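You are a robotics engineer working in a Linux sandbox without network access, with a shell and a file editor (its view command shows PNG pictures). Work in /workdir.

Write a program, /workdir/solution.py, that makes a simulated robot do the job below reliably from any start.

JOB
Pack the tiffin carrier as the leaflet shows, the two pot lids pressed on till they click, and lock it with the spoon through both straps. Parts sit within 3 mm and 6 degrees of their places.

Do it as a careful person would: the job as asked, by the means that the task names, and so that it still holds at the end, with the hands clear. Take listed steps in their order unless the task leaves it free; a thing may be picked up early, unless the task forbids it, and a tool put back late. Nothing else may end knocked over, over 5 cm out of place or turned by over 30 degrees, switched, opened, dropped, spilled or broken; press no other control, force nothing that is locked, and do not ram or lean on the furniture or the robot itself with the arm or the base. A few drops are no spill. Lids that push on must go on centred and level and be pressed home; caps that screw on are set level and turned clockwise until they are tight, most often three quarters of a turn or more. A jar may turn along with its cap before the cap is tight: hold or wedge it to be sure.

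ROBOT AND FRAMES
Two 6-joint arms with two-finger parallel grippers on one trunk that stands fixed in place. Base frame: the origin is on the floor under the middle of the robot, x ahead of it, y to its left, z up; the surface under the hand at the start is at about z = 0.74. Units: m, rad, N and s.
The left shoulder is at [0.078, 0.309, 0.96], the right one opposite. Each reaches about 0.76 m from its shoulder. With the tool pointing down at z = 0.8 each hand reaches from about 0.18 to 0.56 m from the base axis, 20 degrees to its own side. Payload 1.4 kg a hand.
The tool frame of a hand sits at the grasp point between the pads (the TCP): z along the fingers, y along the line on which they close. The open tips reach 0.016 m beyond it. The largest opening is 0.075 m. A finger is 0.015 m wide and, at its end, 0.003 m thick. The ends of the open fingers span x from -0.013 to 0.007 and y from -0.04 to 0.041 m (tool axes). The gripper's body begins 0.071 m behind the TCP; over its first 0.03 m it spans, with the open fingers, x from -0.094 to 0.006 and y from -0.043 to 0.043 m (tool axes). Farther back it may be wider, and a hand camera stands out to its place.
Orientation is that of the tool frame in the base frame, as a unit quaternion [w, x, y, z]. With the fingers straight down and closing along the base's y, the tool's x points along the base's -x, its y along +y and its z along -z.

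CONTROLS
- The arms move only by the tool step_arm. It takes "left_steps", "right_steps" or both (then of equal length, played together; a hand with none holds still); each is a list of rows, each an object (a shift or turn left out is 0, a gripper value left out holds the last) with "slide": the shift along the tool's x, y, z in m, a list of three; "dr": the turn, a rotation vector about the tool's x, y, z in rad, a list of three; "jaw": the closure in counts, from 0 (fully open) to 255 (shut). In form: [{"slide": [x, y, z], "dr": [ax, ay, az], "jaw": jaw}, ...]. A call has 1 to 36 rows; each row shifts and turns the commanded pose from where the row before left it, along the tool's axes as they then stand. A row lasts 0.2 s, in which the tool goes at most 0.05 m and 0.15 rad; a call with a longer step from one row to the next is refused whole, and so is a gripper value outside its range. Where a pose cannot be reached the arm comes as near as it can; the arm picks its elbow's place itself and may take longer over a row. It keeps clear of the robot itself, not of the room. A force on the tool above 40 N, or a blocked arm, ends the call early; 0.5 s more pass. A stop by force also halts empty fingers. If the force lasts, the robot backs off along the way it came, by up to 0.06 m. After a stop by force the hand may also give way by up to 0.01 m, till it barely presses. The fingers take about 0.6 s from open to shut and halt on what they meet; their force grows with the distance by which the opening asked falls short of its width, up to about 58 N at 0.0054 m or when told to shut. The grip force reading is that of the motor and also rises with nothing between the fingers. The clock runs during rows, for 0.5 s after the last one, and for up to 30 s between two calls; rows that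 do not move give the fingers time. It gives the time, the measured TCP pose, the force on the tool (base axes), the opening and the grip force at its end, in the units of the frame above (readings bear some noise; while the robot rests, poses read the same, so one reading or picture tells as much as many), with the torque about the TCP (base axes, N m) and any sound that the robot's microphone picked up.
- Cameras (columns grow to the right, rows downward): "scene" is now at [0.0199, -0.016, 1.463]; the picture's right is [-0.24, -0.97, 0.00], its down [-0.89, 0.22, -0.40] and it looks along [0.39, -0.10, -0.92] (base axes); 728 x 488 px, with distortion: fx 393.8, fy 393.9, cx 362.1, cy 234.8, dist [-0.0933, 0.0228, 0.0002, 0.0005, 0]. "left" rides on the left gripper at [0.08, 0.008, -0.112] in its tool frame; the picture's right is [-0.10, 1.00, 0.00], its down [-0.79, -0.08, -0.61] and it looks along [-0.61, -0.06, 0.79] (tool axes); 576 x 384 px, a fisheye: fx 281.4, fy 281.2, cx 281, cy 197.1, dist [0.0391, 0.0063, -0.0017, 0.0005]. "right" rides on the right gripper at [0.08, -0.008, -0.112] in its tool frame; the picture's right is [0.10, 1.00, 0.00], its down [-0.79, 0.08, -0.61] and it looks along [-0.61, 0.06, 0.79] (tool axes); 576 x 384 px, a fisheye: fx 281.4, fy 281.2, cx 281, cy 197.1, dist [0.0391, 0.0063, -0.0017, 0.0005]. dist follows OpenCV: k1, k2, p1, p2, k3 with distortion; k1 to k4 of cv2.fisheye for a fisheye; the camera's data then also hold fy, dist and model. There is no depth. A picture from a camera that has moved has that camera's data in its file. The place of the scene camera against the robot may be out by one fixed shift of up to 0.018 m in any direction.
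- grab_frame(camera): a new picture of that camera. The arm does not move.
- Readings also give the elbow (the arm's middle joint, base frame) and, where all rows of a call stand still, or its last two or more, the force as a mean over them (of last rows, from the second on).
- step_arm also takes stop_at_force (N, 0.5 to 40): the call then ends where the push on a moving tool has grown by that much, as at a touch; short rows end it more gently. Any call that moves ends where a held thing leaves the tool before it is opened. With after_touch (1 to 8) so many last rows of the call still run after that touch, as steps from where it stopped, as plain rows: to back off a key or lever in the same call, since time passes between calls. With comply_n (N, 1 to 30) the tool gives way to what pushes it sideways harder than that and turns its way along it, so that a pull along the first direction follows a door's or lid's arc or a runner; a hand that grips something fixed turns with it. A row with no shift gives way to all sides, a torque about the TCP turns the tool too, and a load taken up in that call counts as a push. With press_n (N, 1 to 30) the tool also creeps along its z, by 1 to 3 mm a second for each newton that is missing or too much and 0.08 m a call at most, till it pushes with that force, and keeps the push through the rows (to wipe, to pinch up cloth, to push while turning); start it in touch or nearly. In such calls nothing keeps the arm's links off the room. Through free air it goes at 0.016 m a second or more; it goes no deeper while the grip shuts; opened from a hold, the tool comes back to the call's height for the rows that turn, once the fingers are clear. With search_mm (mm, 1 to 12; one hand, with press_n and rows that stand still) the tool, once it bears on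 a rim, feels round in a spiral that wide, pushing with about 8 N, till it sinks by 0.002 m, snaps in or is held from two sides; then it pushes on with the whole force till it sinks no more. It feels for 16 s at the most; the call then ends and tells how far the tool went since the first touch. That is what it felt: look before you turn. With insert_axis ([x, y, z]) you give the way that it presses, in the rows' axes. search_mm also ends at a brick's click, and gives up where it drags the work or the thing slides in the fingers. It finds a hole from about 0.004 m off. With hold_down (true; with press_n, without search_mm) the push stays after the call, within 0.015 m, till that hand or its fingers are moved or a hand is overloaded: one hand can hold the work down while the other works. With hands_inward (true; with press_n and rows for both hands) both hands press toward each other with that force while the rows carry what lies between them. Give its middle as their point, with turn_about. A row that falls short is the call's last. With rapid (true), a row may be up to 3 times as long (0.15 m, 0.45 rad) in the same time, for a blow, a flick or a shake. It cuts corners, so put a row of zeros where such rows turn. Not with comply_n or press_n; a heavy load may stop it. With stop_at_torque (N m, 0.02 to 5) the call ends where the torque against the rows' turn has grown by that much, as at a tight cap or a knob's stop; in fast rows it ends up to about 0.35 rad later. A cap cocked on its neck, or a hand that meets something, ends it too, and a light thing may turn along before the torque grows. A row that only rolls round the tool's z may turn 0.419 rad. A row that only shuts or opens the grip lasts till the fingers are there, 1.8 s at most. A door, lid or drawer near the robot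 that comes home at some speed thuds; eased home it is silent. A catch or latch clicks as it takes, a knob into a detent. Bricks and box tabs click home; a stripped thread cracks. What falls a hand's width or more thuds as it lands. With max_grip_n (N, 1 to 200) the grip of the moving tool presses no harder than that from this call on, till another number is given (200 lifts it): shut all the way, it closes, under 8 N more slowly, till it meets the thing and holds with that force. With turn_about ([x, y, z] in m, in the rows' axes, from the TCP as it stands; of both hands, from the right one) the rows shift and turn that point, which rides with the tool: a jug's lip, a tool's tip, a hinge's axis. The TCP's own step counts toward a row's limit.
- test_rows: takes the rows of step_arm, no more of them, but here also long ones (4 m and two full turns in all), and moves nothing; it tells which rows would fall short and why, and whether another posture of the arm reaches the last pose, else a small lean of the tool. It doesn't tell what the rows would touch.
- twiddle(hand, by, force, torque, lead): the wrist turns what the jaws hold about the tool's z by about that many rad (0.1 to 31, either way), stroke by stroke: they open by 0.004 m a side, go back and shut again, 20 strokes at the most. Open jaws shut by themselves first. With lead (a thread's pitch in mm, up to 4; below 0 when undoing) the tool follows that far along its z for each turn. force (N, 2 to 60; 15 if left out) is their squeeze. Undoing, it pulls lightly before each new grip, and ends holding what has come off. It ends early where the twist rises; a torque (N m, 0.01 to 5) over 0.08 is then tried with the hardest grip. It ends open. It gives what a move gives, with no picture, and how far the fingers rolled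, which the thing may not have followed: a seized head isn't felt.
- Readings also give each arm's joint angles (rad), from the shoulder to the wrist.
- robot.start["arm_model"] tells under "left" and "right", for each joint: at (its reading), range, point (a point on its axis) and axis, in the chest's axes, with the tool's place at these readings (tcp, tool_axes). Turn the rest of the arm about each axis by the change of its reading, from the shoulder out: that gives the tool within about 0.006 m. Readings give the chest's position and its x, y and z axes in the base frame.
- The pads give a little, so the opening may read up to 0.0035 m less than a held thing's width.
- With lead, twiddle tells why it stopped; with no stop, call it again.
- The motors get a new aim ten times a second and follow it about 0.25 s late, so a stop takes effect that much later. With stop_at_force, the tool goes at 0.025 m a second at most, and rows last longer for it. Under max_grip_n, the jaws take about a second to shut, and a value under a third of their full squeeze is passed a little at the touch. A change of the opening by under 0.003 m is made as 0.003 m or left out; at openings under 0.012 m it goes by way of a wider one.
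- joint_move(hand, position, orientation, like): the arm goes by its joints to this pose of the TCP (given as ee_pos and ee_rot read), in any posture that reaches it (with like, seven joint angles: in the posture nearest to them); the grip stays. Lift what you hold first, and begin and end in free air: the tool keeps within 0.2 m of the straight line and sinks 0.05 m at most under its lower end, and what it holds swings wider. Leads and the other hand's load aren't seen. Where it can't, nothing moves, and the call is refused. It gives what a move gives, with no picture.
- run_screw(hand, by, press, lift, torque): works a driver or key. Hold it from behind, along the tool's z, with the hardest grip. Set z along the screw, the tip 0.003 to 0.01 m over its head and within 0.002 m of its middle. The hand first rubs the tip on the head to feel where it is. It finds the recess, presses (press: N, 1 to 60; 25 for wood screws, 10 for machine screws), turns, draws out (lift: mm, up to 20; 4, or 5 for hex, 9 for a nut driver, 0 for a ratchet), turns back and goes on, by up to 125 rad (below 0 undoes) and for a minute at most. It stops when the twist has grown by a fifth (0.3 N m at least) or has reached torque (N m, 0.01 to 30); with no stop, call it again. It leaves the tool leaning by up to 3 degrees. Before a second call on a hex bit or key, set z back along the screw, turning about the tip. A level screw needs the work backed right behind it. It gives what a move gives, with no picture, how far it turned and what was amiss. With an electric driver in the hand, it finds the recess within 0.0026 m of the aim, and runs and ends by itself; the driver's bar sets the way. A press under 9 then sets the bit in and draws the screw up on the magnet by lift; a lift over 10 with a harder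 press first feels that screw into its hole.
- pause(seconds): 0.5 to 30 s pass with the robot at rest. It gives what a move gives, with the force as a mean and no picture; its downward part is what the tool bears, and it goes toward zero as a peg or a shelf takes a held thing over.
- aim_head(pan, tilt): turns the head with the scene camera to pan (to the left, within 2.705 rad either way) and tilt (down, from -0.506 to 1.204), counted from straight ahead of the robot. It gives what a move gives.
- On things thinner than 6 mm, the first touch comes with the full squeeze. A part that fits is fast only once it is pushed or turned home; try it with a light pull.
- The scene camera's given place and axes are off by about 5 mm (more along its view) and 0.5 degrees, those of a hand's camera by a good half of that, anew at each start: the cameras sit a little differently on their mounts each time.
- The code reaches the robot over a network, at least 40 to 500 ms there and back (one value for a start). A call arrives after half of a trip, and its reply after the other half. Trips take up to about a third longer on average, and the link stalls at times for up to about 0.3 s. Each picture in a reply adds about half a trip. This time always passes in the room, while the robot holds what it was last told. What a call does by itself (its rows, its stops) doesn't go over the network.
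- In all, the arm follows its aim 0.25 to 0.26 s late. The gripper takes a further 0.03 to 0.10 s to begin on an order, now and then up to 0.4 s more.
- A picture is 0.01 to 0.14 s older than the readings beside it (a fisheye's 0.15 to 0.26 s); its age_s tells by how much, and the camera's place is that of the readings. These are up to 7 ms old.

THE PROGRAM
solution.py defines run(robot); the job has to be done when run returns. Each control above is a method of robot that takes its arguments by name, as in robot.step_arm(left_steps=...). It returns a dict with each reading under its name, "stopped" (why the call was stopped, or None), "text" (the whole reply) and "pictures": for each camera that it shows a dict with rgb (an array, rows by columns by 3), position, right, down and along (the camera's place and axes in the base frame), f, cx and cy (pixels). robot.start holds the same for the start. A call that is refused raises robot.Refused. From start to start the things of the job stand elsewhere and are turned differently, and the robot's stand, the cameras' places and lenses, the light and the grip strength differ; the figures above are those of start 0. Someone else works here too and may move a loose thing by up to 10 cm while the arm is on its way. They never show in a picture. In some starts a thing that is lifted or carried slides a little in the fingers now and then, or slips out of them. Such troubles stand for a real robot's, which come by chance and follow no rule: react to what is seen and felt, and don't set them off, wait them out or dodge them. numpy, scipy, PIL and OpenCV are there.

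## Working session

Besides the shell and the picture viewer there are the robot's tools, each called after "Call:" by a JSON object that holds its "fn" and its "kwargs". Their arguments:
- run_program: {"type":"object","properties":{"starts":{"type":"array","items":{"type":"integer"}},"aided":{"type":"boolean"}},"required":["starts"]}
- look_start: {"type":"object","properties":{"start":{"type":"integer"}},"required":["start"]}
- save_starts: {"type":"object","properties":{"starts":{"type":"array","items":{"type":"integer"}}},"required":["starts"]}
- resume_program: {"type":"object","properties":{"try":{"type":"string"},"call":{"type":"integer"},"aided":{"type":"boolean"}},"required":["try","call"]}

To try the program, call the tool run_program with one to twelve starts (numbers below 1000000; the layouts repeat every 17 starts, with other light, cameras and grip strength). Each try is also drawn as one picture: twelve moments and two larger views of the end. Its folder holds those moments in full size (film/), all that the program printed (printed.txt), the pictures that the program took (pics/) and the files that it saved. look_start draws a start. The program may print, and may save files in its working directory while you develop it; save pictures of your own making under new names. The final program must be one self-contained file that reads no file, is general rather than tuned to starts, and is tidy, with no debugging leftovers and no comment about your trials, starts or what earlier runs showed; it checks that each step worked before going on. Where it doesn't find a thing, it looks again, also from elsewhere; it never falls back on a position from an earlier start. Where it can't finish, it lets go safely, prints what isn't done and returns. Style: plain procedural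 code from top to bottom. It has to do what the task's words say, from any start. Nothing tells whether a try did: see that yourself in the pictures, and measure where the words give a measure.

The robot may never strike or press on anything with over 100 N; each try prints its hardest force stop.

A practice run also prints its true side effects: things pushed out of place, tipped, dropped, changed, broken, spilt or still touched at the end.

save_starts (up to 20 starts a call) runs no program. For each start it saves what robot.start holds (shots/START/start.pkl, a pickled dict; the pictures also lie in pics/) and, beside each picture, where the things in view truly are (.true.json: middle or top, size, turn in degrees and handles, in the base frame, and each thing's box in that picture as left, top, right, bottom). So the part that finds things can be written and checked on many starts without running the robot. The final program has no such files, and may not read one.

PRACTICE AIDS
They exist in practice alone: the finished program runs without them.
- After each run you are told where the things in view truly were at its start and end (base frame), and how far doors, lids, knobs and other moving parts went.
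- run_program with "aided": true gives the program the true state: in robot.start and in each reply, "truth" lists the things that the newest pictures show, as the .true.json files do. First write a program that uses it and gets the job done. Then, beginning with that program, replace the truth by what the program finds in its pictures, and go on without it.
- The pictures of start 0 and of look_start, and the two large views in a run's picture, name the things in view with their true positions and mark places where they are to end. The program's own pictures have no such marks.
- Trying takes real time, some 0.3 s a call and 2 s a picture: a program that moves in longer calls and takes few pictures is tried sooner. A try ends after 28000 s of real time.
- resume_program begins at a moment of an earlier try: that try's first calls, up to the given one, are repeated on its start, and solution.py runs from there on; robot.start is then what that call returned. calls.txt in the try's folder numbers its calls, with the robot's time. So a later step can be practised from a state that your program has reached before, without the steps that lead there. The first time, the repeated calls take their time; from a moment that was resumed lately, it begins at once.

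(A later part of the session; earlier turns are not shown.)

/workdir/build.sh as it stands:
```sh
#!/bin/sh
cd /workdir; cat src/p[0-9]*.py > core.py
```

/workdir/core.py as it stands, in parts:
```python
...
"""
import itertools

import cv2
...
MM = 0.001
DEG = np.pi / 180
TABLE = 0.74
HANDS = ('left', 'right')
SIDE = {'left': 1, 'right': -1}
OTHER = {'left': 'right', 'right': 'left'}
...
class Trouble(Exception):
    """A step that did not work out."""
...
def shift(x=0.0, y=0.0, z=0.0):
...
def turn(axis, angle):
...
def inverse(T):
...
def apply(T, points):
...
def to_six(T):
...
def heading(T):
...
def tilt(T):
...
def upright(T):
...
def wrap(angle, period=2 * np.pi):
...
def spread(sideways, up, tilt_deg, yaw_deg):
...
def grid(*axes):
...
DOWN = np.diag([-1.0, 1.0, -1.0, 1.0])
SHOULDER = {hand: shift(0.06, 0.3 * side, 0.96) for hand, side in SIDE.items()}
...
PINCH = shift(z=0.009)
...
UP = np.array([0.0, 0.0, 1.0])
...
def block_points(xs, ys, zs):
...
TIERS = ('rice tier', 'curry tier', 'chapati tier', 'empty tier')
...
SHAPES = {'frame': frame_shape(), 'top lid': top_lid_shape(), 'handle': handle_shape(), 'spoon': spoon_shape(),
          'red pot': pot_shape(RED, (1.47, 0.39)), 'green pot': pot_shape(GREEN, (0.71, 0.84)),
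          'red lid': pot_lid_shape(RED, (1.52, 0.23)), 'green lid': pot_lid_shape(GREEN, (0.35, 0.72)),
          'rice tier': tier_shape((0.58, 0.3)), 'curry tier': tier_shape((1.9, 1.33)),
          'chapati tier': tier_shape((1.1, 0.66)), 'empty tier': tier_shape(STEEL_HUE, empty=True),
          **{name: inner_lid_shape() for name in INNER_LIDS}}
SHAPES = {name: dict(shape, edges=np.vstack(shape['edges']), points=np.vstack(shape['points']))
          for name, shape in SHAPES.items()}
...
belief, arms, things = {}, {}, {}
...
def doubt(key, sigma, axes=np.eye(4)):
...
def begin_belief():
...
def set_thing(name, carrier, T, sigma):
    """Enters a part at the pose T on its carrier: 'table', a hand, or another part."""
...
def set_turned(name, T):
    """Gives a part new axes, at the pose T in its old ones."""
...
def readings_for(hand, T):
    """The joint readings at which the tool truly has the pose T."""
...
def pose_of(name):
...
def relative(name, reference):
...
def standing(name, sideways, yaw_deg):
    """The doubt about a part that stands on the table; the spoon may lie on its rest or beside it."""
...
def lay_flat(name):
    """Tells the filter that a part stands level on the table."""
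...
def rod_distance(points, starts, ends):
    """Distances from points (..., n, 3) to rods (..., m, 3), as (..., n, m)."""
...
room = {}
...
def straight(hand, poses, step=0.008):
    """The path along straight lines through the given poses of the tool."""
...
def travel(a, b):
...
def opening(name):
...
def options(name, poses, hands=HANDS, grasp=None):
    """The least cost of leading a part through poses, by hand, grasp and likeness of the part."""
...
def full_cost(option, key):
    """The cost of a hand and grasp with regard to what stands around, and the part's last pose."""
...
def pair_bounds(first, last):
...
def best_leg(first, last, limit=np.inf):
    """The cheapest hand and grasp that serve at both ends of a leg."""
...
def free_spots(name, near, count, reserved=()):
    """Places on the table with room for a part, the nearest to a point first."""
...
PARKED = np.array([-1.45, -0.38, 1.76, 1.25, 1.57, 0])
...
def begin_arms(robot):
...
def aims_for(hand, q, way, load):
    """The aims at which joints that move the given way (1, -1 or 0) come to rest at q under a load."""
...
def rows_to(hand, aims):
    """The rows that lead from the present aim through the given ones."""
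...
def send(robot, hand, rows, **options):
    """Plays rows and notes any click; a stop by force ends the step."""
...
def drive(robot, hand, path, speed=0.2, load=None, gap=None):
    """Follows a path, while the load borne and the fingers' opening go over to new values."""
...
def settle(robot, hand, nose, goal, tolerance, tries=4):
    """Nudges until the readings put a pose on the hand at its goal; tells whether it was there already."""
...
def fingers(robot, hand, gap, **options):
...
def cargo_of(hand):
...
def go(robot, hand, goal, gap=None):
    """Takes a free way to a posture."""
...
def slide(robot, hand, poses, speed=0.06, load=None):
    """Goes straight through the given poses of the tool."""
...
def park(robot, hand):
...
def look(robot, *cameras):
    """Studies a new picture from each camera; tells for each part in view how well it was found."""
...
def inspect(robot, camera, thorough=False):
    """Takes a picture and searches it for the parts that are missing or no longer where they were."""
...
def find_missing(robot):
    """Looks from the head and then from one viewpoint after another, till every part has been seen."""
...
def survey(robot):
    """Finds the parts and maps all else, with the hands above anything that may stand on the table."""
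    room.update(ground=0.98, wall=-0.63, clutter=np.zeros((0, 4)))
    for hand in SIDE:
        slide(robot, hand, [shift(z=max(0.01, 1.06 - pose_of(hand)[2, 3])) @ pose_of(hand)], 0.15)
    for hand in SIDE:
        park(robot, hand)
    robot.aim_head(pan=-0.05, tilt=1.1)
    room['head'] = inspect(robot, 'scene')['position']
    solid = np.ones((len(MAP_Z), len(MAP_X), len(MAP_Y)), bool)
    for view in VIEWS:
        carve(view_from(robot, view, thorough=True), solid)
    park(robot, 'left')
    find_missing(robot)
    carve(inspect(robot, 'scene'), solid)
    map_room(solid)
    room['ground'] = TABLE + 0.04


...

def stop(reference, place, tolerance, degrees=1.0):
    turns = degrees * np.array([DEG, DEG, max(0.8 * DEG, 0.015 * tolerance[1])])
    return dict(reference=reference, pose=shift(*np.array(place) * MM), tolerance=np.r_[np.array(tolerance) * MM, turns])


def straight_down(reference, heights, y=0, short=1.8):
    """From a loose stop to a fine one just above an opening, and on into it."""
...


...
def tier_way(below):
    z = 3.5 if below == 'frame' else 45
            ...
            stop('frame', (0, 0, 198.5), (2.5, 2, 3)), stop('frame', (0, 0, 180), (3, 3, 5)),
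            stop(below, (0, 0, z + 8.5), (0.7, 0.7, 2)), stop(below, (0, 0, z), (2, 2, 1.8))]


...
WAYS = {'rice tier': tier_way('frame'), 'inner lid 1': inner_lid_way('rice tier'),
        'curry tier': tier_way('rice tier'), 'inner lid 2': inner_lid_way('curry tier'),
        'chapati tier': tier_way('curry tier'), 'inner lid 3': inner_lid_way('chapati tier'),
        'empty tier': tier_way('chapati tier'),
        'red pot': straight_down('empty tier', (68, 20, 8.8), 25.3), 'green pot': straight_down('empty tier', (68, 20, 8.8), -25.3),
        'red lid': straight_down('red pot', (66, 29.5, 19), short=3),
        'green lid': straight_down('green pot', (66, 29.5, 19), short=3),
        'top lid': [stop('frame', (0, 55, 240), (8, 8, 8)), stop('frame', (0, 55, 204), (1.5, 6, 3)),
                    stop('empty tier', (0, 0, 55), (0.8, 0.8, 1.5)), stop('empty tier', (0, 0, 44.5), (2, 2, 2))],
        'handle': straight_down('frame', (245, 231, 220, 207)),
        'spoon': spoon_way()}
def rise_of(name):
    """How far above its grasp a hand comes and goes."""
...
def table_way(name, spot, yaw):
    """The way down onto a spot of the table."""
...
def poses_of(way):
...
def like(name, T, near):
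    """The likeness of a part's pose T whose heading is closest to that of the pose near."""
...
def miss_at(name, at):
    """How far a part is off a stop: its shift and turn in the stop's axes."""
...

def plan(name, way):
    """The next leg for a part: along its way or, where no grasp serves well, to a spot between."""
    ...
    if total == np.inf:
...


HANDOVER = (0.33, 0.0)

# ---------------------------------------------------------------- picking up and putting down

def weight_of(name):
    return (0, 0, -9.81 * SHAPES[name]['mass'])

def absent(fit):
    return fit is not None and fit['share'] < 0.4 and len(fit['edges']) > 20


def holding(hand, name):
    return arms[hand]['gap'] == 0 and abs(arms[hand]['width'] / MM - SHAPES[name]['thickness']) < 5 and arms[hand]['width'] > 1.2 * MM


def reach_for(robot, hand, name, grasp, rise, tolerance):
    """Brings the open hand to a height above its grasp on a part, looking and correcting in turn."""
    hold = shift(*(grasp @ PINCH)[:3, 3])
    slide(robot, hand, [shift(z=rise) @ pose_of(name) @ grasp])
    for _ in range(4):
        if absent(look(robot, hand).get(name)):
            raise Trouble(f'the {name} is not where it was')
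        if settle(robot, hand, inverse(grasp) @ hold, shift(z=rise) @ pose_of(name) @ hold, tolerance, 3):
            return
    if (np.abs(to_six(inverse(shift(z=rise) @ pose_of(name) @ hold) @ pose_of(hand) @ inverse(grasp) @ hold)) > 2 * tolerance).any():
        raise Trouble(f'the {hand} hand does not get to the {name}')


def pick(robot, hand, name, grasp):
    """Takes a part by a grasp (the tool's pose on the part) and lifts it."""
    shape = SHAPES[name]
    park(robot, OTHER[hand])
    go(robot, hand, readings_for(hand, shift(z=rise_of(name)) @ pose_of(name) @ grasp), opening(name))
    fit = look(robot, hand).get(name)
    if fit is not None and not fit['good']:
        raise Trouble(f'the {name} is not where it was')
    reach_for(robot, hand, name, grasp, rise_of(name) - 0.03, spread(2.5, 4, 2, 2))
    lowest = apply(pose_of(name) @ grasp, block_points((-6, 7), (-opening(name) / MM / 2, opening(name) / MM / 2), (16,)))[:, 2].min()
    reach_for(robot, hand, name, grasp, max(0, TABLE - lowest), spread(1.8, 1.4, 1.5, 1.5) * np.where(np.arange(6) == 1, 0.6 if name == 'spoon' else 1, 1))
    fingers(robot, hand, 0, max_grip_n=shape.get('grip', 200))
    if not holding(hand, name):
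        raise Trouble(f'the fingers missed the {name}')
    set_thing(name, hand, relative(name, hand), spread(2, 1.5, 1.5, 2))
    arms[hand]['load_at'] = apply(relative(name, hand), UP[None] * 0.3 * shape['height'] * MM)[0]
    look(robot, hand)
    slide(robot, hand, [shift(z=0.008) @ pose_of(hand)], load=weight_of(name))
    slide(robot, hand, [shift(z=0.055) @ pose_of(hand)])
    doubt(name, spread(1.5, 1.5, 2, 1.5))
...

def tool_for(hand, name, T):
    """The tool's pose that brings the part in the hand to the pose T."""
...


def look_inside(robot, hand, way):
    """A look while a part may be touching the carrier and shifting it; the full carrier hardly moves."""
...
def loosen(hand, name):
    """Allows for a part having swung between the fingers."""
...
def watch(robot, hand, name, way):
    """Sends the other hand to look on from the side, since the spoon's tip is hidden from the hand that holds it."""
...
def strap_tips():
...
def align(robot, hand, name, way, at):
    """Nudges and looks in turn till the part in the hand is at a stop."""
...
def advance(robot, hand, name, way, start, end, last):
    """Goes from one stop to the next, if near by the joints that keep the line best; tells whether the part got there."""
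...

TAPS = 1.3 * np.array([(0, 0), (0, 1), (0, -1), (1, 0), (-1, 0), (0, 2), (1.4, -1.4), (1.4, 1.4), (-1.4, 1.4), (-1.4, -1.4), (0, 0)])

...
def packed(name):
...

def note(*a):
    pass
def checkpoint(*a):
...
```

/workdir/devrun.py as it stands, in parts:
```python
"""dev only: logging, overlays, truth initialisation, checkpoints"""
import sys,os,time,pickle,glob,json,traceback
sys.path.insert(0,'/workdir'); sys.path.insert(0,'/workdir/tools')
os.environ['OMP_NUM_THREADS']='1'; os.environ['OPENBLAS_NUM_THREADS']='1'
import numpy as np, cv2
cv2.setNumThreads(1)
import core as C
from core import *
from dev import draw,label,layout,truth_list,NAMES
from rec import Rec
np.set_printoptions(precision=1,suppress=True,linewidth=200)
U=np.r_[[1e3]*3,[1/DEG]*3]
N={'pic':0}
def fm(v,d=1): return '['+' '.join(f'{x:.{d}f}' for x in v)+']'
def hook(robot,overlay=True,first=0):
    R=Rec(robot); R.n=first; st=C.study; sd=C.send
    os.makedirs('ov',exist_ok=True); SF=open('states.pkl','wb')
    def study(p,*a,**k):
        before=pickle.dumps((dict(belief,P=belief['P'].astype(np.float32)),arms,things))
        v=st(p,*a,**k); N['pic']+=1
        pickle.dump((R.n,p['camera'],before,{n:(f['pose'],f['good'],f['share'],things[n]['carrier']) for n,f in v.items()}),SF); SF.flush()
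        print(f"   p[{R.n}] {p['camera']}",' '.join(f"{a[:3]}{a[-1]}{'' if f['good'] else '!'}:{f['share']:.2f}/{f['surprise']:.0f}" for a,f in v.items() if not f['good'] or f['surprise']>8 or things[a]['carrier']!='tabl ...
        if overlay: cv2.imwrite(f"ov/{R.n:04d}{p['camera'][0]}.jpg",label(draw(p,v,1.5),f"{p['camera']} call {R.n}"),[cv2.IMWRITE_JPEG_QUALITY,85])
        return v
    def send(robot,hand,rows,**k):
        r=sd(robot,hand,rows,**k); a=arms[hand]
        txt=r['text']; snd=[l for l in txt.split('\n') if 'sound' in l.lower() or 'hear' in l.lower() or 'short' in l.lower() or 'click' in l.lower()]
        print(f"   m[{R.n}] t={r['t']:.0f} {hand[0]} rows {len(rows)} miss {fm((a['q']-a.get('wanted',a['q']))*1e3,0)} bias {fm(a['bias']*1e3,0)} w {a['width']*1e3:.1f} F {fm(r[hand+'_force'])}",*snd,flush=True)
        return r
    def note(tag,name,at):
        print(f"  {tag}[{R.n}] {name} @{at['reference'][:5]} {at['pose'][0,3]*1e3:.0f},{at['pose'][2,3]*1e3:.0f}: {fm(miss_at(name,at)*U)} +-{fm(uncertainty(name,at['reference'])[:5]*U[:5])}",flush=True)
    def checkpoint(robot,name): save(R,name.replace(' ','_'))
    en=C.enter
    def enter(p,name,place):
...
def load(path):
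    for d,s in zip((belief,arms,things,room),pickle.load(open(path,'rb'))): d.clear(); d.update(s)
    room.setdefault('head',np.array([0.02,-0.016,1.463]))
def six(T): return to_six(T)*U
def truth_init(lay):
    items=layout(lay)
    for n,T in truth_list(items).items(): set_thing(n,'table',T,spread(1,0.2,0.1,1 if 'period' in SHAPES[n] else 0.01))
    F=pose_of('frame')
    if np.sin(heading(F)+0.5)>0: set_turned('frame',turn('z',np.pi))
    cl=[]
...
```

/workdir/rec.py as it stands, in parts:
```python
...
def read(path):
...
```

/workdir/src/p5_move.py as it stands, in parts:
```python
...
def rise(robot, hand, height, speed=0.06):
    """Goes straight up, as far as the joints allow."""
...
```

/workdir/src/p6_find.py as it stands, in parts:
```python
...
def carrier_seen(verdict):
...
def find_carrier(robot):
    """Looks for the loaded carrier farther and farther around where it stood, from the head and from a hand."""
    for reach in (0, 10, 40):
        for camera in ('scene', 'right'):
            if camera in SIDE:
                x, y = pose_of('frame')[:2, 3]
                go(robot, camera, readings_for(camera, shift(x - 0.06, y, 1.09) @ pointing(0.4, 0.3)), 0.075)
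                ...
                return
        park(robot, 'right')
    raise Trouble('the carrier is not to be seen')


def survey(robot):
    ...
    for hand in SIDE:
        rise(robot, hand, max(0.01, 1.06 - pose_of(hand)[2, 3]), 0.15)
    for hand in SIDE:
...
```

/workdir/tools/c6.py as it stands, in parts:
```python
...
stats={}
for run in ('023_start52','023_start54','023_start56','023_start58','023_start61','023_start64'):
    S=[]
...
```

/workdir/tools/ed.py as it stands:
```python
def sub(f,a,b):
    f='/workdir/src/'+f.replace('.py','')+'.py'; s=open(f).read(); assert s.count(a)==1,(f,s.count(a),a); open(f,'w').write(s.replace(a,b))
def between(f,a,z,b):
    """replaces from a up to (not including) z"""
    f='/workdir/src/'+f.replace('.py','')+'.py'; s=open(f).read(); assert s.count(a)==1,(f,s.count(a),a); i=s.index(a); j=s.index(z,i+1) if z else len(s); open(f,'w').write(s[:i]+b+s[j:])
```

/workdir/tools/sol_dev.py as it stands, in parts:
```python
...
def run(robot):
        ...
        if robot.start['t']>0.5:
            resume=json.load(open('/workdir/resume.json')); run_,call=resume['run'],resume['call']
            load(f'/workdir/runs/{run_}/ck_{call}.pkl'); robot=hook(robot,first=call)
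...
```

```bash
cd /workdir/tools; export OMP_NUM_THREADS=1; python - <<'E'
from ed import *
sub('p6_find',"""        rise(robot, hand, max(0.01, 1.06 - pose_of(hand)[2, 3]), 0.15)""","""        slide(robot, hand, [shift(z=max(0.01, 1.06 - pose_of(hand)[2, 3])) @ pose_of(hand)], 0.15)""")
sub('p7_work',"def straight_down(reference, heights, y=0, short=1.8):","def straight_down(reference, heights, y=0, short=2.8):")
sub('p7_work',"stop(below, (0, 0, z), (2, 2, 1.8))]","stop(below, (0, 0, z), (2, 2, 2.5))]")
sub('p7_work',"(0, 0, 44.5), (2, 2, 2))],","(0, 0, 44.5), (2, 2, 3))],")
sub('p7_work',"straight_down('frame', (245, 231, 220, 207)),","straight_down('frame', (245, 231, 220, 207), short=5),")
sub('p7_work',"""straight_down('red pot', (66, 29.5, 19), short=3),
        'green lid': straight_down('green pot', (66, 29.5, 19), short=3),""","""straight_down('red pot', (66, 29.5, 19)), 'green lid': straight_down('green pot', (66, 29.5, 19)),""")
between('p7_work','def plan(name, way):','# ---------------------------------------------------------------- picking up','''def plan(name, way, graze=0.0):
    """The next leg for a part: along its way or, where no grasp serves well, to a spot between."""
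    picks = options(name, shift(z=np.array([rise_of(name), 0])) @ pose_of(name), graze=graze)
    puts = options(name, poses_of(way), HANDS if way[-1]['reference'] == 'table' else ('right',), graze=graze)
    best = dict(best_leg(picks, puts), way=way)
    total, between, detour = best['cost'], [], 4 if name == 'spoon' else 1
    if things[name]['carrier'] == 'table' and total > detour + picks['least'].min() + puts['least'].min():
        for spot in free_spots(name, HANDOVER, 10):
            for yaw in np.arange(0, SHAPES[name].get('period', 0.1) - 0.01, np.pi / 6):
                down = table_way(name, spot, yaw)
                middle = options(name, poses_of(down))
                between.append((detour + pair_bounds(picks, middle).min() + pair_bounds(middle, puts).min(), middle, down))
    for bound, middle, down in sorted(between, key=lambda entry: entry[0])[:15]:
        if bound < total - 0.5:
            second = best_leg(middle, puts, total - detour)['cost']
            first = best_leg(picks, middle, total - detour - second) if second < np.inf else dict(cost=np.inf)
            if detour + first['cost'] + second < total:
                best, total = dict(first, way=down), detour + first['cost'] + second
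    if total < np.inf:
        return best
    if graze < 0.008:
        return plan(name, way, graze + 0.004)
    raise Trouble(f'no hand can take the {name} to its place')


''')
sub('p7_work',"""def stop(reference, place,""","""HANDOVER = (0.33, 0.0)
TAPS = np.array([(0, 0), (0, 1), (0, -1), (1, 0), (-1, 0), (0, 2), (0, -2), (1.4, -1.4), (1.4, 1.4), (-1.4, 1.4), (-1.4, -1.4), (0, 0)])


def stop(reference, place,""")
between('p7_work','def absent(fit):','def tool_for','''def absent(fit):
    return fit is not None and fit['share'] < 0.4 and len(fit['edges']) > 20


def holding(hand, name):
    width = arms[hand]['width'] / MM
    return arms[hand]['gap'] == 0 and width > 1.2 and abs(width + 1.5 - SHAPES[name]['thickness']) < 4


def confirm(robot, hand, name, strict):
    """Looks at a part that is to be taken, and once more if it does not seem to be there."""
    for _ in range(2):
        fit = look(robot, hand).get(name)
        if fit is None or fit['good'] or not (strict or absent(fit)):
            return
        doubt(name, spread(4, 0.5, 0.3, 3 if 'period' in SHAPES[name] else 0))
    raise Trouble(f'the {name} is not where it was')


def reach_for(robot, hand, name, grasp, height, tolerance):
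    """Brings the open hand to a height above its grasp on a part, looking and correcting in turn."""
    hold = shift(*(grasp @ PINCH)[:3, 3])
    nose = inverse(grasp) @ hold
    slide(robot, hand, [shift(z=height) @ pose_of(name) @ grasp])
    for _ in range(4):
        confirm(robot, hand, name, strict=False)
        goal = shift(z=height) @ pose_of(name) @ hold
        if settle(robot, hand, nose, goal, tolerance, 3):
            return
    if (np.abs(to_six(inverse(goal) @ pose_of(hand) @ nose)) > 2 * tolerance).any():
        raise Trouble(f'the {hand} hand does not get to the {name}')


def take(robot, hand, name, grasp):
    """Takes hold of a part by a grasp: the tool's pose on the part."""
    shape, half = SHAPES[name], opening(name) / MM / 2
    park(robot, OTHER[hand])
    go(robot, hand, readings_for(hand, shift(z=rise_of(name)) @ pose_of(name) @ grasp), opening(name))
    confirm(robot, hand, name, strict=things[name]['carrier'] == 'table')
    reach_for(robot, hand, name, grasp, rise_of(name) - 0.03, spread(2.5, 4, 2, 2))
    tips = apply(pose_of(name) @ grasp, block_points((-6, 7), (-half, half), (16,)))
    tolerance = spread(1.8, 1.4, 1.5, 1.5) * (1, 0.6 if name == 'spoon' else 1, 1, 1, 1, 1)
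    reach_for(robot, hand, name, grasp, max(0, TABLE - tips[:, 2].min()), tolerance)
    fingers(robot, hand, 0, max_grip_n=shape.get('grip', 200))
    if not holding(hand, name):
        raise Trouble(f'the fingers missed the {name}')
    set_thing(name, hand, relative(name, hand), spread(2, 1.5, 1.5, 2))
    arms[hand]['load_at'] = apply(relative(name, hand), UP[None] * 0.3 * shape['height'] * MM)[0]
    look(robot, hand)


def lift(robot, hand, name):
    slide(robot, hand, [shift(z=0.008) @ pose_of(hand)], load=weight_of(name))
    rise(robot, hand, 0.055)
    doubt(name, spread(1.5, 1.5, 2, 1.5))
    look(robot, hand)
    if not holding(hand, name):
        raise Trouble(f'the {name} has slipped out')


''')
between('p7_work','TAPS = 1.3 *','def note(*a)','''def leg_of(name, way):
    """The index of the stop that a part has passed last."""
    places = poses_of(way)[:, :3, 3]
    return np.argmin(rod_distance(pose_of(name)[None, :3, 3], places[:-1], places[1:]))


def follow(robot, hand, name, way):
    """Leads a part from stop to stop; where it is held up, it goes back and tries a little to the side."""
    offset = np.zeros(3)
    for index in range(leg_of(name, way), len(way) - 1):
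        a, b = poses_of(way[index:index + 2])
        along = np.argmax(np.abs(inverse(b) @ a)[:3, 3])
        across = np.eye(3)[[axis for axis in (1, 0, 2) if axis != along]] * SHAPES[name].get('tap', 1.3) * MM
        for aside in offset + TAPS @ across:
            start, end = [dict(at, pose=at['pose'] @ shift(*aside)) for at in way[index:index + 2]]
            align(robot, hand, name, way, start)
            note('aligned', name, way[index])
            if index == len(way) - 2 or name == 'spoon' and index in (1, 9):
                checkpoint(robot, name + ' hover')
            if advance(robot, hand, name, way, start, end, index == len(way) - 2):
                offset = aside
                break
            note('BLOCKED', name, end)
            slide(robot, hand, [shift(*(poses_of([start])[0] - pose_of(name))[:3, 3]) @ pose_of(hand)])
            loosen(hand, name)
            doubt('frame', spread(0.5, 0, 0, 0.3))
            look_inside(robot, hand, way)
        else:
            raise Trouble(f'the {name} does not go in')
    if way is WAYS['spoon']:
        align(robot, hand, name, way, end)


def press(robot, hand, name, way):
    """Presses a pot's lid harder and harder, till it clicks."""
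    for force in (8, 14, 19, 24, 29, 34):
        if not arms[hand]['clicked']:
            drive(robot, hand, arms[hand]['q'][None], 0.02, (0, 0, force))
            note(f'press {force}', name, way[-1])
    drive(robot, hand, arms[hand]['q'][None], load=(0, 0, 0))
    if not arms[hand]['clicked']:
        raise Trouble(f'the {name} does not click')


def let_go(robot, hand, name, way):
    """Opens the fingers, draws the hand off and checks that the part has stayed at its place."""
    at = way[-1]
    if np.abs(arms[hand]['load']).max() > 1.5:
        drive(robot, hand, arms[hand]['q'][None], load=(0, 0, 0))
    arms[hand].update(load=np.zeros(3), way=None)
    fingers(robot, hand, opening(name))
    set_thing(name, at['reference'], like(name, relative(name, at['reference']), at['pose']), spread(1.5, 1.5, 1.2, 1.5))
    things[name]['packed'] = at['reference'] != 'table'
    gone = []
    for up in (0.025, max(rise_of(name), -np.diff(poses_of(way)[[0, -1], 2, 3])[0]) - 0.025):
        rise(robot, hand, up, 0.08)
        fit = look_inside(robot, hand, way).get(name)
        gone.append(absent(fit) and not fit['good'] and name in ('spoon', *TIERS))
        note('left', name, at)
    for flat in ('frame', name):
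        if things[flat]['carrier'] == 'table':
            lay_flat(flat)
    if packed(name) and not arms[hand]['clicked'] and (all(gone) or not in_place(name)):
        things[name]['packed'] = False
        raise Trouble(f'the {name} does not sit right')


def in_place(name):
    limits = np.array([2.8 * MM if name == 'spoon' else 4 * MM, 4 * MM, 5.5 * MM, 5 * DEG, 5 * DEG, 5 * DEG])
    return (np.abs(miss_at(name, WAYS[name][-1])) < limits).all()


def bring(robot, hand, name, way, end):
    """Carries the part in the hand to the start of its way; end is the likeness in which it is to arrive."""
    go(robot, hand, readings_for(hand, tool_for(hand, name, like(name, poses_of(way)[0], end))))


def put(robot, hand, name, way):
    """Takes the part in the hand along the rest of its way and leaves it at the end."""
    arms[hand].update(way=way, clicked=False)
    if way is WAYS['spoon']:
        watch(robot, hand, name, way)
    if not carrier_seen(look_inside(robot, hand, way)) and way[-1]['reference'] != 'table':
        doubt('frame', spread(3, 0, 0, 1))
        if not carrier_seen(look_inside(robot, hand, way)):
            raise Trouble('the carrier is not where it was')
    room['tips'] = strap_tips()
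    follow(robot, hand, name, way)
    if 'pot' in way[-1]['reference']:
        press(robot, hand, name, way)
    let_go(robot, hand, name, way)


def carry(robot, name, way):
    """Takes a part along a way or, where it has to change grasps, to a spot between."""
    leg, on_table = plan(name, way), things[name]['carrier'] == 'table'
    hand = leg['hand']
    print('=====', name, hand, round(leg['cost'], 1), 'lean %.0f' % (tilt(leg['grasp'] @ DOWN) / DEG), leg['grasp'][:3, 3] / MM,
          leg['way'][-1]['reference'], leg['end'][:2, 3] / MM)
    set_turned(name, inverse(pose_of(name)) @ leg['start'])
    take(robot, hand, name, leg['grasp'])
    if on_table:
        lift(robot, hand, name)
        bring(robot, hand, name, leg['way'], leg['end'])
    else:
        drive(robot, hand, arms[hand]['q'][None], load=weight_of(name))
    print('  in hand', to_six(leg['grasp'] @ relative(name, hand)) * (1e3, 1e3, 1e3, 57, 57, 57), arms[hand]['width'])
    put(robot, hand, name, leg['way'])


# ---------------------------------------------------------------- after a mishap

def back_out(robot, hand, name):
    """Takes the part in the hand back to the start of the way that it is on, or else a little up."""
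    way, here = arms[hand]['way'], pose_of(name)[:3, 3]
    if way is None:
        return rise(robot, hand, 0.03)
    places = poses_of(way)[leg_of(name, way)::-1, :3, 3]
    slide(robot, hand, [shift(*place - here) @ pose_of(hand) for place in places], 0.04, weight_of(name))
    arms[hand]['way'] = None


def set_aside(robot, hand, name):
    """Stands the part in the hand on a free spot of the table."""
    grasp, best = inverse(relative(name, hand)), (np.inf, None, None)
    for spot in free_spots(name, pose_of(name)[:2, 3], 12):
        for yaw in np.arange(0, SHAPES[name].get('period', 0.1) - 0.01, np.pi / 6):
            way = table_way(name, spot, yaw)
            cost, end = full_cost(options(name, poses_of(way), (hand,), grasp), (HANDS.index(hand), 0))
            best = min(best, (cost, way, end), key=lambda entry: entry[0])
    if best[1] is None:
        raise Trouble(f'no room to set the {name} down')
    bring(robot, hand, name, *best[1:])
    put(robot, hand, name, best[1])


def fallen(name, way):
    """Enters a part that has left the fingers: in the carrier if it was over it, else on the table below."""
    T = upright(pose_of(name))
    if way and way[-1]['reference'] != 'table':
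        at = way[-1]
        x, y = miss_at(name, at)[:2]
        if np.hypot(x, y) < (0.06 if name == 'spoon' else 0.015):
            T = like(name, at['pose'] @ shift(x, y), relative(name, at['reference']))
            return set_thing(name, at['reference'], T, spread(5, 4, 4, 4))
    set_thing(name, 'table', shift(*T[:2, 3]) @ turn('z', heading(T)), standing(name, 8, 8))


def free_hands(robot):
    """Sets down what the hands hold, and parks them."""
    for hand in sorted(HANDS, key=lambda hand: cargo_of(hand) is None):
        arm, name = arms[hand], (cargo_of(hand) or [None])[0]
        if name and holding(hand, name):
            back_out(robot, hand, name)
            look(robot, 'scene')
            set_aside(robot, hand, name)
        elif travel(arm['q'], PARKED) > 0.03:
            way = arm['way']
            arm.update(load=np.zeros(3), way=None)
            if name:
                fallen(name, way)
            if arm['gap'] == 0:
                fingers(robot, hand, opening(name) if name else 0.06)
            rise(robot, hand, 0.05)
    for hand in SIDE:
        park(robot, hand)


def find_again(robot, name):
    """Makes sure of a part after a mishap: it counts as lost unless the head's camera finds it."""
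    before = things.get(name)
    fit = inspect(robot, 'scene')['verdict'].get(name)
    if before and things.get(name) is before and name != 'frame' and not packed(name) and not (fit and fit['good']):
        if before['carrier'] == 'table' or absent(fit):
            del things[name]


def give_up(robot):
    """Lowers whatever is still held till it rests, lets go and draws the hands back."""
    with contextlib.suppress(Trouble):
        return free_hands(robot)
    for hand in SIDE:
        name = (cargo_of(hand) or [None])[0]
        if name and arms[hand]['way'] is None:
            path = straight(hand, [pose_of(hand), shift(z=TABLE - pose_of(name)[2, 3]) @ pose_of(hand)])
            with contextlib.suppress(Trouble):
                send(robot, hand, rows_to(hand, aims_for(hand, path, 0, arms[hand]['load'])), stop_at_force=12)
        if name:
            fallen(name, None)
        arms[hand]['load'] = np.zeros(3)
        with contextlib.suppress(Trouble):
            fingers(robot, hand, opening(name) if name else 0.075)
            rise(robot, hand, 0.08)
            park(robot, hand)


# ---------------------------------------------------------------- the job

def siting():
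    """The next errand for standing the frame where the right hand works best: straps nearly in line with that arm."""
    out = pose_of('frame')[:2, 3] - SHOULDER['right'][:2, 3]
    skew = wrap(np.arctan2(out[1], out[0]) - 168 * DEG - heading(pose_of('frame')), np.pi)
    reach, angle = grid(np.arange(0.335, 0.4, 0.005), np.arange(0, 56, 1) * DEG)
    spots = SHOULDER['right'][:2, 3] + reach[:, None] * np.c_[np.cos(angle), np.sin(angle)]
    fixed = (cdist(spots, room['clutter'][:, :2]) - room['clutter'][:, 3]).min(1) - 0.062
    nearest = np.argmin(np.linalg.norm(spots - pose_of('frame')[:2, 3], axis=1))
    if abs(skew) < 8 * DEG and np.linalg.norm(spots[nearest] - pose_of('frame')[:2, 3]) < 0.012 and fixed[nearest] > 0.07:
        if np.cos(np.arctan2(out[1], out[0]) - heading(pose_of('frame'))) > 0:
            set_turned('frame', turn('z', np.pi))
        return None
    gaps = {name: cdist(spots, apply(pose_of(name), SHAPES[name]['points'])[:, :2]).min(1) - 0.062 for name in things if name != 'frame'}
    costs = ((reach - 0.36) / 0.035) ** 2 + (angle - 0.5) ** 2 + 30 * np.maximum(0, 1 - fixed / 0.1)
    for name, gap in gaps.items():
        costs += np.where(gap < 0.012, 30 if name == 'spoon' else 2.5, np.maximum(0, 1.5 - gap / 0.016))
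    best = np.argmin(costs)
    for name, gap in gaps.items():
        if gap[best] < 0.012:
            T = pose_of(name)
            return name, table_way(name, free_spots(name, T[:2, 3], 1, [(*spots[best], TABLE, 0.075)])[0], heading(T))
    return 'frame', table_way('frame', spots[best], angle[best] - 168 * DEG)


def next_errand():
    """The next part to be moved, and its way; parts that later ones hide are no longer looked for."""
    done = list(itertools.takewhile(packed, WAYS))
    for i, name in enumerate(done):
        things[name]['covered'] = any(later in TIERS + ('top lid',) for later in done[i + 1:])
    name = list(WAYS)[len(done)]
    return (siting() if things['rice tier']['carrier'] == 'table' else None) or (name, WAYS[name])


def pack(robot):
    """Runs errand after errand; after a mishap it frees the hands, looks again and goes on."""
    name, mishaps, upset = None, 0, False
    while not packed('spoon'):
        try:
            if upset:
                free_hands(robot)
                find_again(robot, name)
            checkpoint(robot, 'errand')
            upset = False
            if not carrier_seen(inspect(robot, 'scene')['verdict']) and packed('rice tier'):
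                for hand in SIDE:
                    park(robot, hand)
                find_carrier(robot)
            find_missing(robot)
            name, way = next_errand()
            carry(robot, name, way)
        except Trouble as trouble:
            print(f'Mishap: {trouble}.')
            mishaps, upset = mishaps + 1, True
            if mishaps > 12:
                raise


def run(robot):
    begin_belief()
    begin_arms(robot)
    try:
        survey(robot)
        pack(robot)
        free_hands(robot)
        print('The carrier is packed and locked.')
    except Trouble as trouble:
        give_up(robot)
        print(f'Stopped, as {trouble}. Not in place:', ', '.join(name for name in WAYS if not packed(name)) or 'nothing')


''')
sub('p1_math','import itertools\n','import contextlib\nimport itertools\n')
E
cd ..; ./build.sh; python -m pyflakes core.py 2>/dev/null | head; python -c "import core"; awk 'length>130' core.py | wc -l; sed -n '/^def send/,/^def learn/p' core.py | head -3; cat rec.py
```

```text
9
def send(robot, hand, rows, **options):
    """Plays rows and notes any click; a stop by force ends the step."""
    for first in range(0, len(rows), 36):
import pickle,time
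class Rec:
    """dev only: logs every call and reply"""
    def __init__(s,robot,path='log.pkl'):
        s.r=robot; s.start=robot.start; s.Refused=robot.Refused; s.f=open(path,'wb'); s.n=0
        pickle.dump(('start',{},robot.start),s.f); s.f.flush()
    def __getattr__(s,name):
        fn=getattr(s.r,name)
        def call(**k):
            t=time.time(); out=fn(**k); s.n+=1
            o={a:b for a,b in out.items()}; o['real']=time.time()-t
            pickle.dump((name,k,o),s.f); s.f.flush()
            return out
        return call
def read(path):
    out=[]
    with open(path,'rb') as f:
        while True:
            try: out.append(pickle.load(f))
            except Exception: return out
```

```bash
cd /workdir/tools; export OMP_NUM_THREADS=1; python - <<'E'
from ed import *
sub('p7_work','''        doubt(name, spread(4, 0.5, 0.3, 3 if 'period' in SHAPES[name] else 0))
    raise''','''        doubt(name, spread(4, 0.5, 0.3, 3 if 'period' in SHAPES[name] else 0))
    things[name].update(doubted=True, faint=True)
    raise''')
sub('p7_work',"strict=things[name]['carrier'] == 'table')","strict=things[name]['carrier'] == 'table' and not things[name].get('faint'))")
sub('p7_work',"""    arms[hand].update(load=np.zeros(3), way=None)
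    fingers(robot, hand, opening(name))
""","""    arms[hand]['load'] = np.zeros(3)
    fingers(robot, hand, opening(name))
    arms[hand]['way'] = None
""")
sub('p7_work',"fingers(robot, hand, opening(name) if name else 0.06)","fingers(robot, hand, arm['width'] + 0.016)")
between('p7_work','def find_again','def give_up','''def review(robot):
    """Brings the places of the carrier and the loose parts up to date; what neither hand nor head found is sought anew."""
    verdict = inspect(robot, 'scene')['verdict']
    for name in list(things):
        if things[name].pop('doubted', False) and not (name in verdict and verdict[name]['good']):
            del things[name]
    if packed('rice tier') and not carrier_seen(verdict):
        find_carrier(robot)
    find_missing(robot)


''')
between('p7_work','def pack(robot)','def run(robot)','''def pack(robot):
    """Runs errand after errand; after a mishap it frees the hands and goes on."""
    mishaps, upset = 0, False
    for _ in range(70):
        try:
            if upset:
                free_hands(robot)
            upset = False
            checkpoint(robot, 'errand')
            review(robot)
            carry(robot, *next_errand())
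        except Trouble as trouble:
            print(f'Mishap: {trouble}.')
            mishaps, upset = mishaps + 1, True
        if packed('spoon'):
            return
        if mishaps > 12:
            break
    raise Trouble('too much has gone wrong')


''')
sub('p6_find','''    for reach in (0, 10, 40):
        for camera in ('scene', 'right'):''','''    for reach in (0, 10, 40):
        for hand in SIDE:
            park(robot, hand)
        for camera in ('scene', 'right'):''')
sub('p6_find','''                return
        park(robot, 'right')
''','''                return
''')
E
cd ..; ./build.sh; python - <<'E'
s=open('/workdir/devrun.py').read()
s=s.replace("""    room.setdefault('head',np.array([0.02,-0.016,1.463]))
""","""    room.setdefault('head',np.array([0.02,-0.016,1.463]))
    for n,t in things.items():
        if t['carrier'] in SHAPES: t.setdefault('packed',True)
    for h,a in arms.items():
        w=a.get('way'); c=cargo_of(h)
        a['way']=WAYS[c[0]] if c and w is not None and (not isinstance(w,list) or w[-1]['reference']!='table') else (w if isinstance(w,list) else None)
""")
s=s.replace("""t={r['t']:.0f} {hand[0]}""","""t={r['t']:.0f} w{time.time()-T0:.0f} c{time.process_time():.0f} {hand[0]}""").replace("N={'pic':0}","N={'pic':0}; T0=time.time()")
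open('/workdir/devrun.py','w').write(s)
open('/workdir/solution.py','w').write('''import sys
sys.path.insert(0,'/workdir')
from devrun import *
def run(robot):
    out=sys.stdout; sys.stdout=open('trace.txt','w',buffering=1)
    try:
        if robot.start['t']>0.5:
            lay=json.load(open('/workdir/resume.json'))
            q=np.array(robot.start['right_joint angles']); best=None
            for run_,call in lay:
                b,a,t,r=pickle.load(open(f'/workdir/runs/{run_}/ck_{call}.pkl','rb')); d=np.abs(np.delete(q,2)-a['right']['q']).max()
                if best is None or d<best[0]: best=(d,run_,call)
            d,run_,call=best; print('resume',best)
            load(f'/workdir/runs/{run_}/ck_{call}.pkl'); robot=hook(robot,first=call)
            try:
                c=cargo_of('right')
                if c:
                    try: C.put(robot,'right',c[0],arms['right']['way'])
                    except Trouble as e: print('Mishap',e); free_hands(robot)
                if not packed('spoon'): pack(robot)
                free_hands(robot)
            except Trouble as e: print('Mishap: gave up',e); give_up(robot)
        else:
            robot=hook(robot); C.run(robot)
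        C.look(robot,'scene')
    except Exception: traceback.print_exc(file=sys.stdout)
    sys.stdout.close(); sys.stdout=out
    L=open('trace.txt').read().split('\\n')
    print('\\n'.join([l[:130] for l in L if l.startswith('Mishap') or 'REENTER' in l or 'SLIP' in l][:10]+[l[:130] for l in L if l.startswith('=====')][-1:]+[l[:160] for l in L[-3:]]))
''')
import json; json.dump([["023_start56",724],["023_start61",941],["023_start58",656]],open('/workdir/resume.json','w'))
E
cp solution.py tools/sol_dev.py; grep "checkpoint errand" runs/023_start58/trace.txt | tail -6; grep -n "===== handle" runs/023_start58/trace.txt
```

```text
 == checkpoint errand at call 492
 == checkpoint errand at call 515
 == checkpoint errand at call 543
 == checkpoint errand at call 595
 == checkpoint errand at call 629
 == checkpoint errand at call 656
29:===== handle right 0.5 lean 12 [ 0.   1.9 47.8] table [ 220. -310.]
892:===== handle right 0.9 lean 14 [-1.3  1.9 47.7] frame [ 375.8 -135.9]
```

Call:
{"fn": "resume_program", "kwargs": {"try": "023_start61", "call": 941}}

```text
start 61: the program ran to its end; ended at 2060 s after 408 calls; force stops 0; side effects: none; picture: runs/026_start61/film.png
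truly, at the start (base frame, m): tiffin frame middle [0.408, 0.002, 0.854], turned -94.0 degrees; rice tier middle [0.494, 0.154, 0.765], turned -91.0 degrees; inner lid middle [0.254, -0.245, 0.747], turned 86.0 degrees; curry tier middle [0.49, 0.315, 0.765], turned -90.0 degrees; inner lid middle [0.423, -0.319, 0.747], turned -91.0 degrees; chapati tier middle [0.259, 0.093, 0.765], turned -83.0 degrees; inner lid middle [0.405, -0.171, 0.747], turned 75.0 degrees; empty tier middle [0.288, 0.369, 0.765], turned 15.0 degrees; green chutney pot middle [0.61, 0.276, 0.753], turned -138.0 degrees; red pickle pot middle [0.424, 0.427, 0.753], turned 82.0 degrees; top lid middle [0.276, -0.432, 0.75], turned -21.0 degrees; carrying handle middle [0.297, -0.066, 0.764], turned -87.0 degrees; locking spoon middle [0.516, -0.32, 0.756], turned -92.0 degrees; green pot lid middle [0.536, -0.02, 0.745], turned 51.0 degrees; red pot lid middle [0.212, -0.023, 0.745], turned -85.0 degrees; spoon rest middle [0.516, -0.315, 0.748], turned -92.0 degrees
truly, at the end (base frame, m): tiffin frame middle [0.329, -0.059, 0.854], turned -126.0 degrees; rice tier middle [0.328, -0.058, 0.77], turned 54.0 degrees; curry tier middle [0.329, -0.057, 0.815], turned -126.0 degrees; chapati tier middle [0.328, -0.057, 0.86], turned -126.0 degrees; empty tier middle [0.329, -0.057, 0.905], turned -126.0 degrees; top lid middle [0.329, -0.056, 0.935], turned 62.0 degrees; carrying handle middle [0.322, -0.066, 0.973], turned -125.0 degrees; locking spoon middle [0.308, -0.084, 0.956], turned -122.0 degrees; sealing ring middle [0.345, 0.58, 0.745], turned -90.0 degrees
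Mishap the right hand was stopped: stopped in row 4 (right hand): the held thing left the tool; the commanded pose is now the meas
   SLIP spoon 24 37 [ 4.1  0.8  0.8 -0.2 -1.7 -0.7]
   SLIP spoon 48 66 [-7.  -0.2  3.9  0.1 -5.2  0.5]
   SLIP spoon 19 57 [-5.5 -0.3  8.  -0.9 -3.8  0.5]
===== spoon right 1.1 lean 16 [74.  -0.6 10.6] frame [320.9 -68.2]
   m[1348] t=2059 w3095 c33 r rows 28 miss [-0 3 4 -1 -4 -0] bias [-0 4 0 -2 -6 -0] w 74.7 F [0.8 0.9 -2.0]
   p[1349] scene hane!:0.15/0 topd:0.91/0 frae:0.92/0 spon:0.61/1
```

```bash
cd /workdir/runs/026_start61; grep -v "^   p\[" trace.txt | cut -c1-150 | head -40; grep -c . trace.txt; grep "=====\|Mishap\|BLOCK\|left\[" trace.txt | cut -c1-130 | head -40
```

```text
resume (np.float64(0.0006236322681407724), '023_start61', 941)
   m[942] t=1624 w1966 c3 l rows 3 miss [10 -1 5 5 7 6] bias [-2 -0 -7 6 -3 -1] w 74.7 F [-0.5 0.4 -0.9]
Mishap the right hand was stopped: stopped in row 4 (right hand): the held thing left the tool; the commanded pose is now the measured one
   m[948] t=1629 w1983 c4 r rows 3 miss [-2 -16 -13 9 12 -13] bias [-0 -4 0 3 1 -1] w 15.9 F [-0.2 -0.7 -0.1]
   m[949] t=1633 w1988 c4 r rows 13 miss [-3 1 -5 7 1 -2] bias [-0 -4 0 3 1 -1] w 15.9 F [-1.4 -0.3 -0.5]
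   m[950] t=1637 w1992 c4 l rows 16 miss [6 -4 18 -5 2 1] bias [-4 -0 -8 4 -5 -3] w 74.7 F [-0.4 1.0 -3.5]
   m[951] t=1644 w1999 c4 l rows 34 miss [-27 -15 21 0 -17 -16] bias [-6 1 -10 5 -5 -3] w 74.7 F [1.6 -1.0 0.2]
   m[952] t=1651 w2005 c4 r rows 30 miss [1 -4 5 -2 1 -3] bias [1 -4 2 1 1 -1] w 75.1 F [1.2 -1.4 1.9]
 == checkpoint errand at call 952
===== spoon right 1.1 lean 16 [74.  -0.6 10.6] frame [320.9 -68.2]
   m[954] t=1659 w2012 c5 r rows 29 miss [-3 -2 -2 6 -9 -0] bias [1 -2 0 1 1 0] w 41.1 F [-0.3 -1.0 -1.2]
   m[956] t=1662 w2016 c5 r rows 10 miss [-0 -6 3 -0 3 2] bias [2 -2 1 -1 4 0] w 41.1 F [0.6 1.5 2.2]
   m[958] t=1665 w2022 c5 r rows 10 miss [5 7 5 -3 5 5] bias [1 0 -0 -1 2 -0] w 41.1 F [-0.8 -0.1 0.2]
   m[960] t=1667 w2025 c5 r rows 3 miss [3 2 -1 2 5 2] bias [-0 -2 -2 0 0 -2] w 41.1 F [1.3 0.6 0.1]
   m[962] t=1669 w2028 c5 r rows 3 miss [-0 -1 -1 2 5 -0] bias [-0 -3 -2 -1 -3 -2] w 25.9 F [0.5 0.9 0.3]
   m[964] t=1671 w2032 c5 r rows 3 miss [1 -0 -0 0 -0 -0] bias [-0 -3 -2 -1 -3 -2] w 25.9 F [0.4 0.6 -0.7]
  in hand [-0.4 -0.  -0.6 -1.3 -0.3 -0.2] 0.0259
   m[965] t=1679 w2050 c6 l rows 34 miss [11 -3 16 -21 17 10] bias [-5 1 -9 5 -5 -3] w 74.7 F [0.5 -1.1 0.8]
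   m[969] t=1683 w2062 c7 r rows 7 miss [-4 4 -2 -11 13 2] bias [-0 -3 -2 -1 -2 -2] w 25.9 F [3.4 0.6 0.5]
   m[970] t=1684 w2065 c7 r rows 4 miss [-8 2 -4 -12 14 -2] bias [2 -5 -0 4 -7 -1] w 25.9 F [3.2 -0.8 1.4]
   m[971] t=1686 w2069 c7 r rows 3 miss [-6 -4 2 -14 18 1] bias [6 -6 2 8 -6 -0] w 25.9 F [2.4 -1.9 -0.8]
   m[972] t=1687 w2072 c7 r rows 3 miss [-7 -0 0 -15 21 0] bias [6 -5 2 7 -6 -0] w 25.9 F [2.2 -0.6 -0.7]
   m[976] t=1690 w2082 c7 r rows 4 miss [-0 -5 7 -16 26 3] bias [5 -5 2 7 -5 -0] w 25.9 F [3.0 0.5 0.8]
   m[977] t=1691 w2085 c7 r rows 3 miss [-0 1 -1 -12 26 1] bias [5 -4 1 6 -5 -0] w 25.9 F [0.3 -1.2 0.1]
   m[978] t=1693 w2090 c7 r rows 3 miss [-0 0 -0 -13 27 -0] bias [5 -4 1 6 -4 -0] w 25.9 F [0.8 -1.4 -1.8]
   m[979] t=1694 w2093 c7 r rows 3 miss [-1 -0 -0 -12 25 -1] bias [4 -4 1 5 -4 -0] w 25.9 F [1.2 0.1 -1.6]
   m[983] t=1697 w2102 c8 r rows 3 miss [-1 2 -1 -6 29 2] bias [4 -3 1 5 -4 -0] w 25.9 F [1.8 0.2 -2.0]
   m[984] t=1698 w2106 c8 r rows 3 miss [1 0 -0 -5 31 0] bias [4 -3 1 4 -3 -0] w 25.9 F [1.4 -0.4 -0.3]
   m[985] t=1700 w2109 c8 r rows 3 miss [0 -0 0 -5 30 0] bias [3 -3 1 4 -3 -0] w 25.9 F [0.3 0.0 -0.6]
   m[986] t=1701 w2113 c8 r rows 3 miss [-0 -0 -0 -5 29 -0] bias [3 -3 1 4 -3 -0] w 25.9 F [1.1 -1.3 -1.5]
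   m[990] t=1703 w2123 c8 r rows 3 miss [-2 3 -0 -9 30 1] bias [3 -2 1 3 -3 -0] w 25.9 F [1.9 1.2 0.1]
   m[991] t=1705 w2126 c8 r rows 3 miss [-1 -0 0 -9 28 -2] bias [3 -2 1 3 -2 -0] w 25.9 F [1.0 -0.4 -0.4]
   m[992] t=1706 w2130 c8 r rows 3 miss [0 0 0 -9 29 0] bias [2 -2 1 3 -2 -0] w 25.9 F [1.2 -0.5 -1.2]
   m[993] t=1707 w2132 c8 r rows 3 miss [0 -0 0 -9 29 0] bias [2 -2 1 3 -2 -0] w 25.9 F [0.5 -1.1 -0.5]
  aligned[996] spoon @frame 52,208: [-1.6 6.6 0.1 1.8 -0.2 -0.2] +-[0.4 0.2 0.3 0.5 0.2]
   m[997] t=1710 w2143 c9 r rows 4 miss [-3 -4 -1 -0 25 5] bias [2 -2 1 2 -2 -0] w 25.9 F [-1.3 -2.0 0.9]
   SLIP spoon 24 37 [ 4.1  0.8  0.8 -0.2 -1.7 -0.7]
  step[1000] spoon @frame 37,208: [4.3 7.4 -0.1 1.5 0.4 -1.5] +-[1.3 0.2 0.7 0.8 0.7]
   m[1001] t=1713 w2153 c9 r rows 3 miss [0 -9 0 5 33 9] bias [2 -2 1 2 -2 -0] w 25.9 F [-2.7 -1.9 2.0]
  step[1004] spoon @frame 37,208: [1.1 6.7 -1.1 1.7 0.7 -1.2] +-[0.5 0.2 0.3 0.6 0.2]
459
Mishap the right hand was stopped: stopped in row 4 (right hand): the held thing left the tool; the commanded pose is now the meas
===== spoon right 1.1 lean 16 [74.  -0.6 10.6] frame [320.9 -68.2]
  BLOCKED[1033] spoon @frame 27,208: [11.2 6.4 -2.3 0.6 -1.6 -0.8] +-[1.0 0.6 1.0 0.5 0.3]
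  BLOCKED[1066] spoon @frame 27,210: [9.0 6.1 -3.4 1.1 -1.7 -1.0] +-[0.7 0.5 0.6 0.4 0.2]
  BLOCKED[1099] spoon @frame 27,207: [7.5 5.5 -1.1 1.3 -1.2 -1.1] +-[0.6 1.1 0.6 0.5 0.2]
  BLOCKED[1132] spoon @frame 27,208: [6.3 3.7 -2.2 0.4 -1.3 -0.7] +-[0.7 0.6 0.7 0.5 0.2]
  BLOCKED[1172] spoon @frame 27,208: [5.7 6.4 -1.8 2.1 -1.1 -1.6] +-[0.7 0.4 0.9 0.6 0.6]
  BLOCKED[1205] spoon @frame 27,212: [9.8 3.5 -4.1 0.7 -1.6 -1.3] +-[0.6 1.1 0.5 0.6 0.2]
  BLOCKED[1270] spoon @frame 14,205: [7.5 3.1 1.2 0.2 -0.0 -0.7] +-[1.4 1.2 1.6 0.6 0.9]
  BLOCKED[1283] spoon @frame 14,207: [7.2 2.4 -1.4 0.5 0.6 -0.8] +-[1.2 1.2 1.5 0.6 0.8]
  left[1340] spoon @frame 14,208: [1.3 3.9 0.1 0.5 0.5 -2.8] +-[1.5 0.8 1.3 1.2 1.1]
  left[1344] spoon @frame 14,208: [1.5 3.8 0.0 0.7 0.6 -3.0] +-[1.4 0.7 1.3 1.2 1.1]
```

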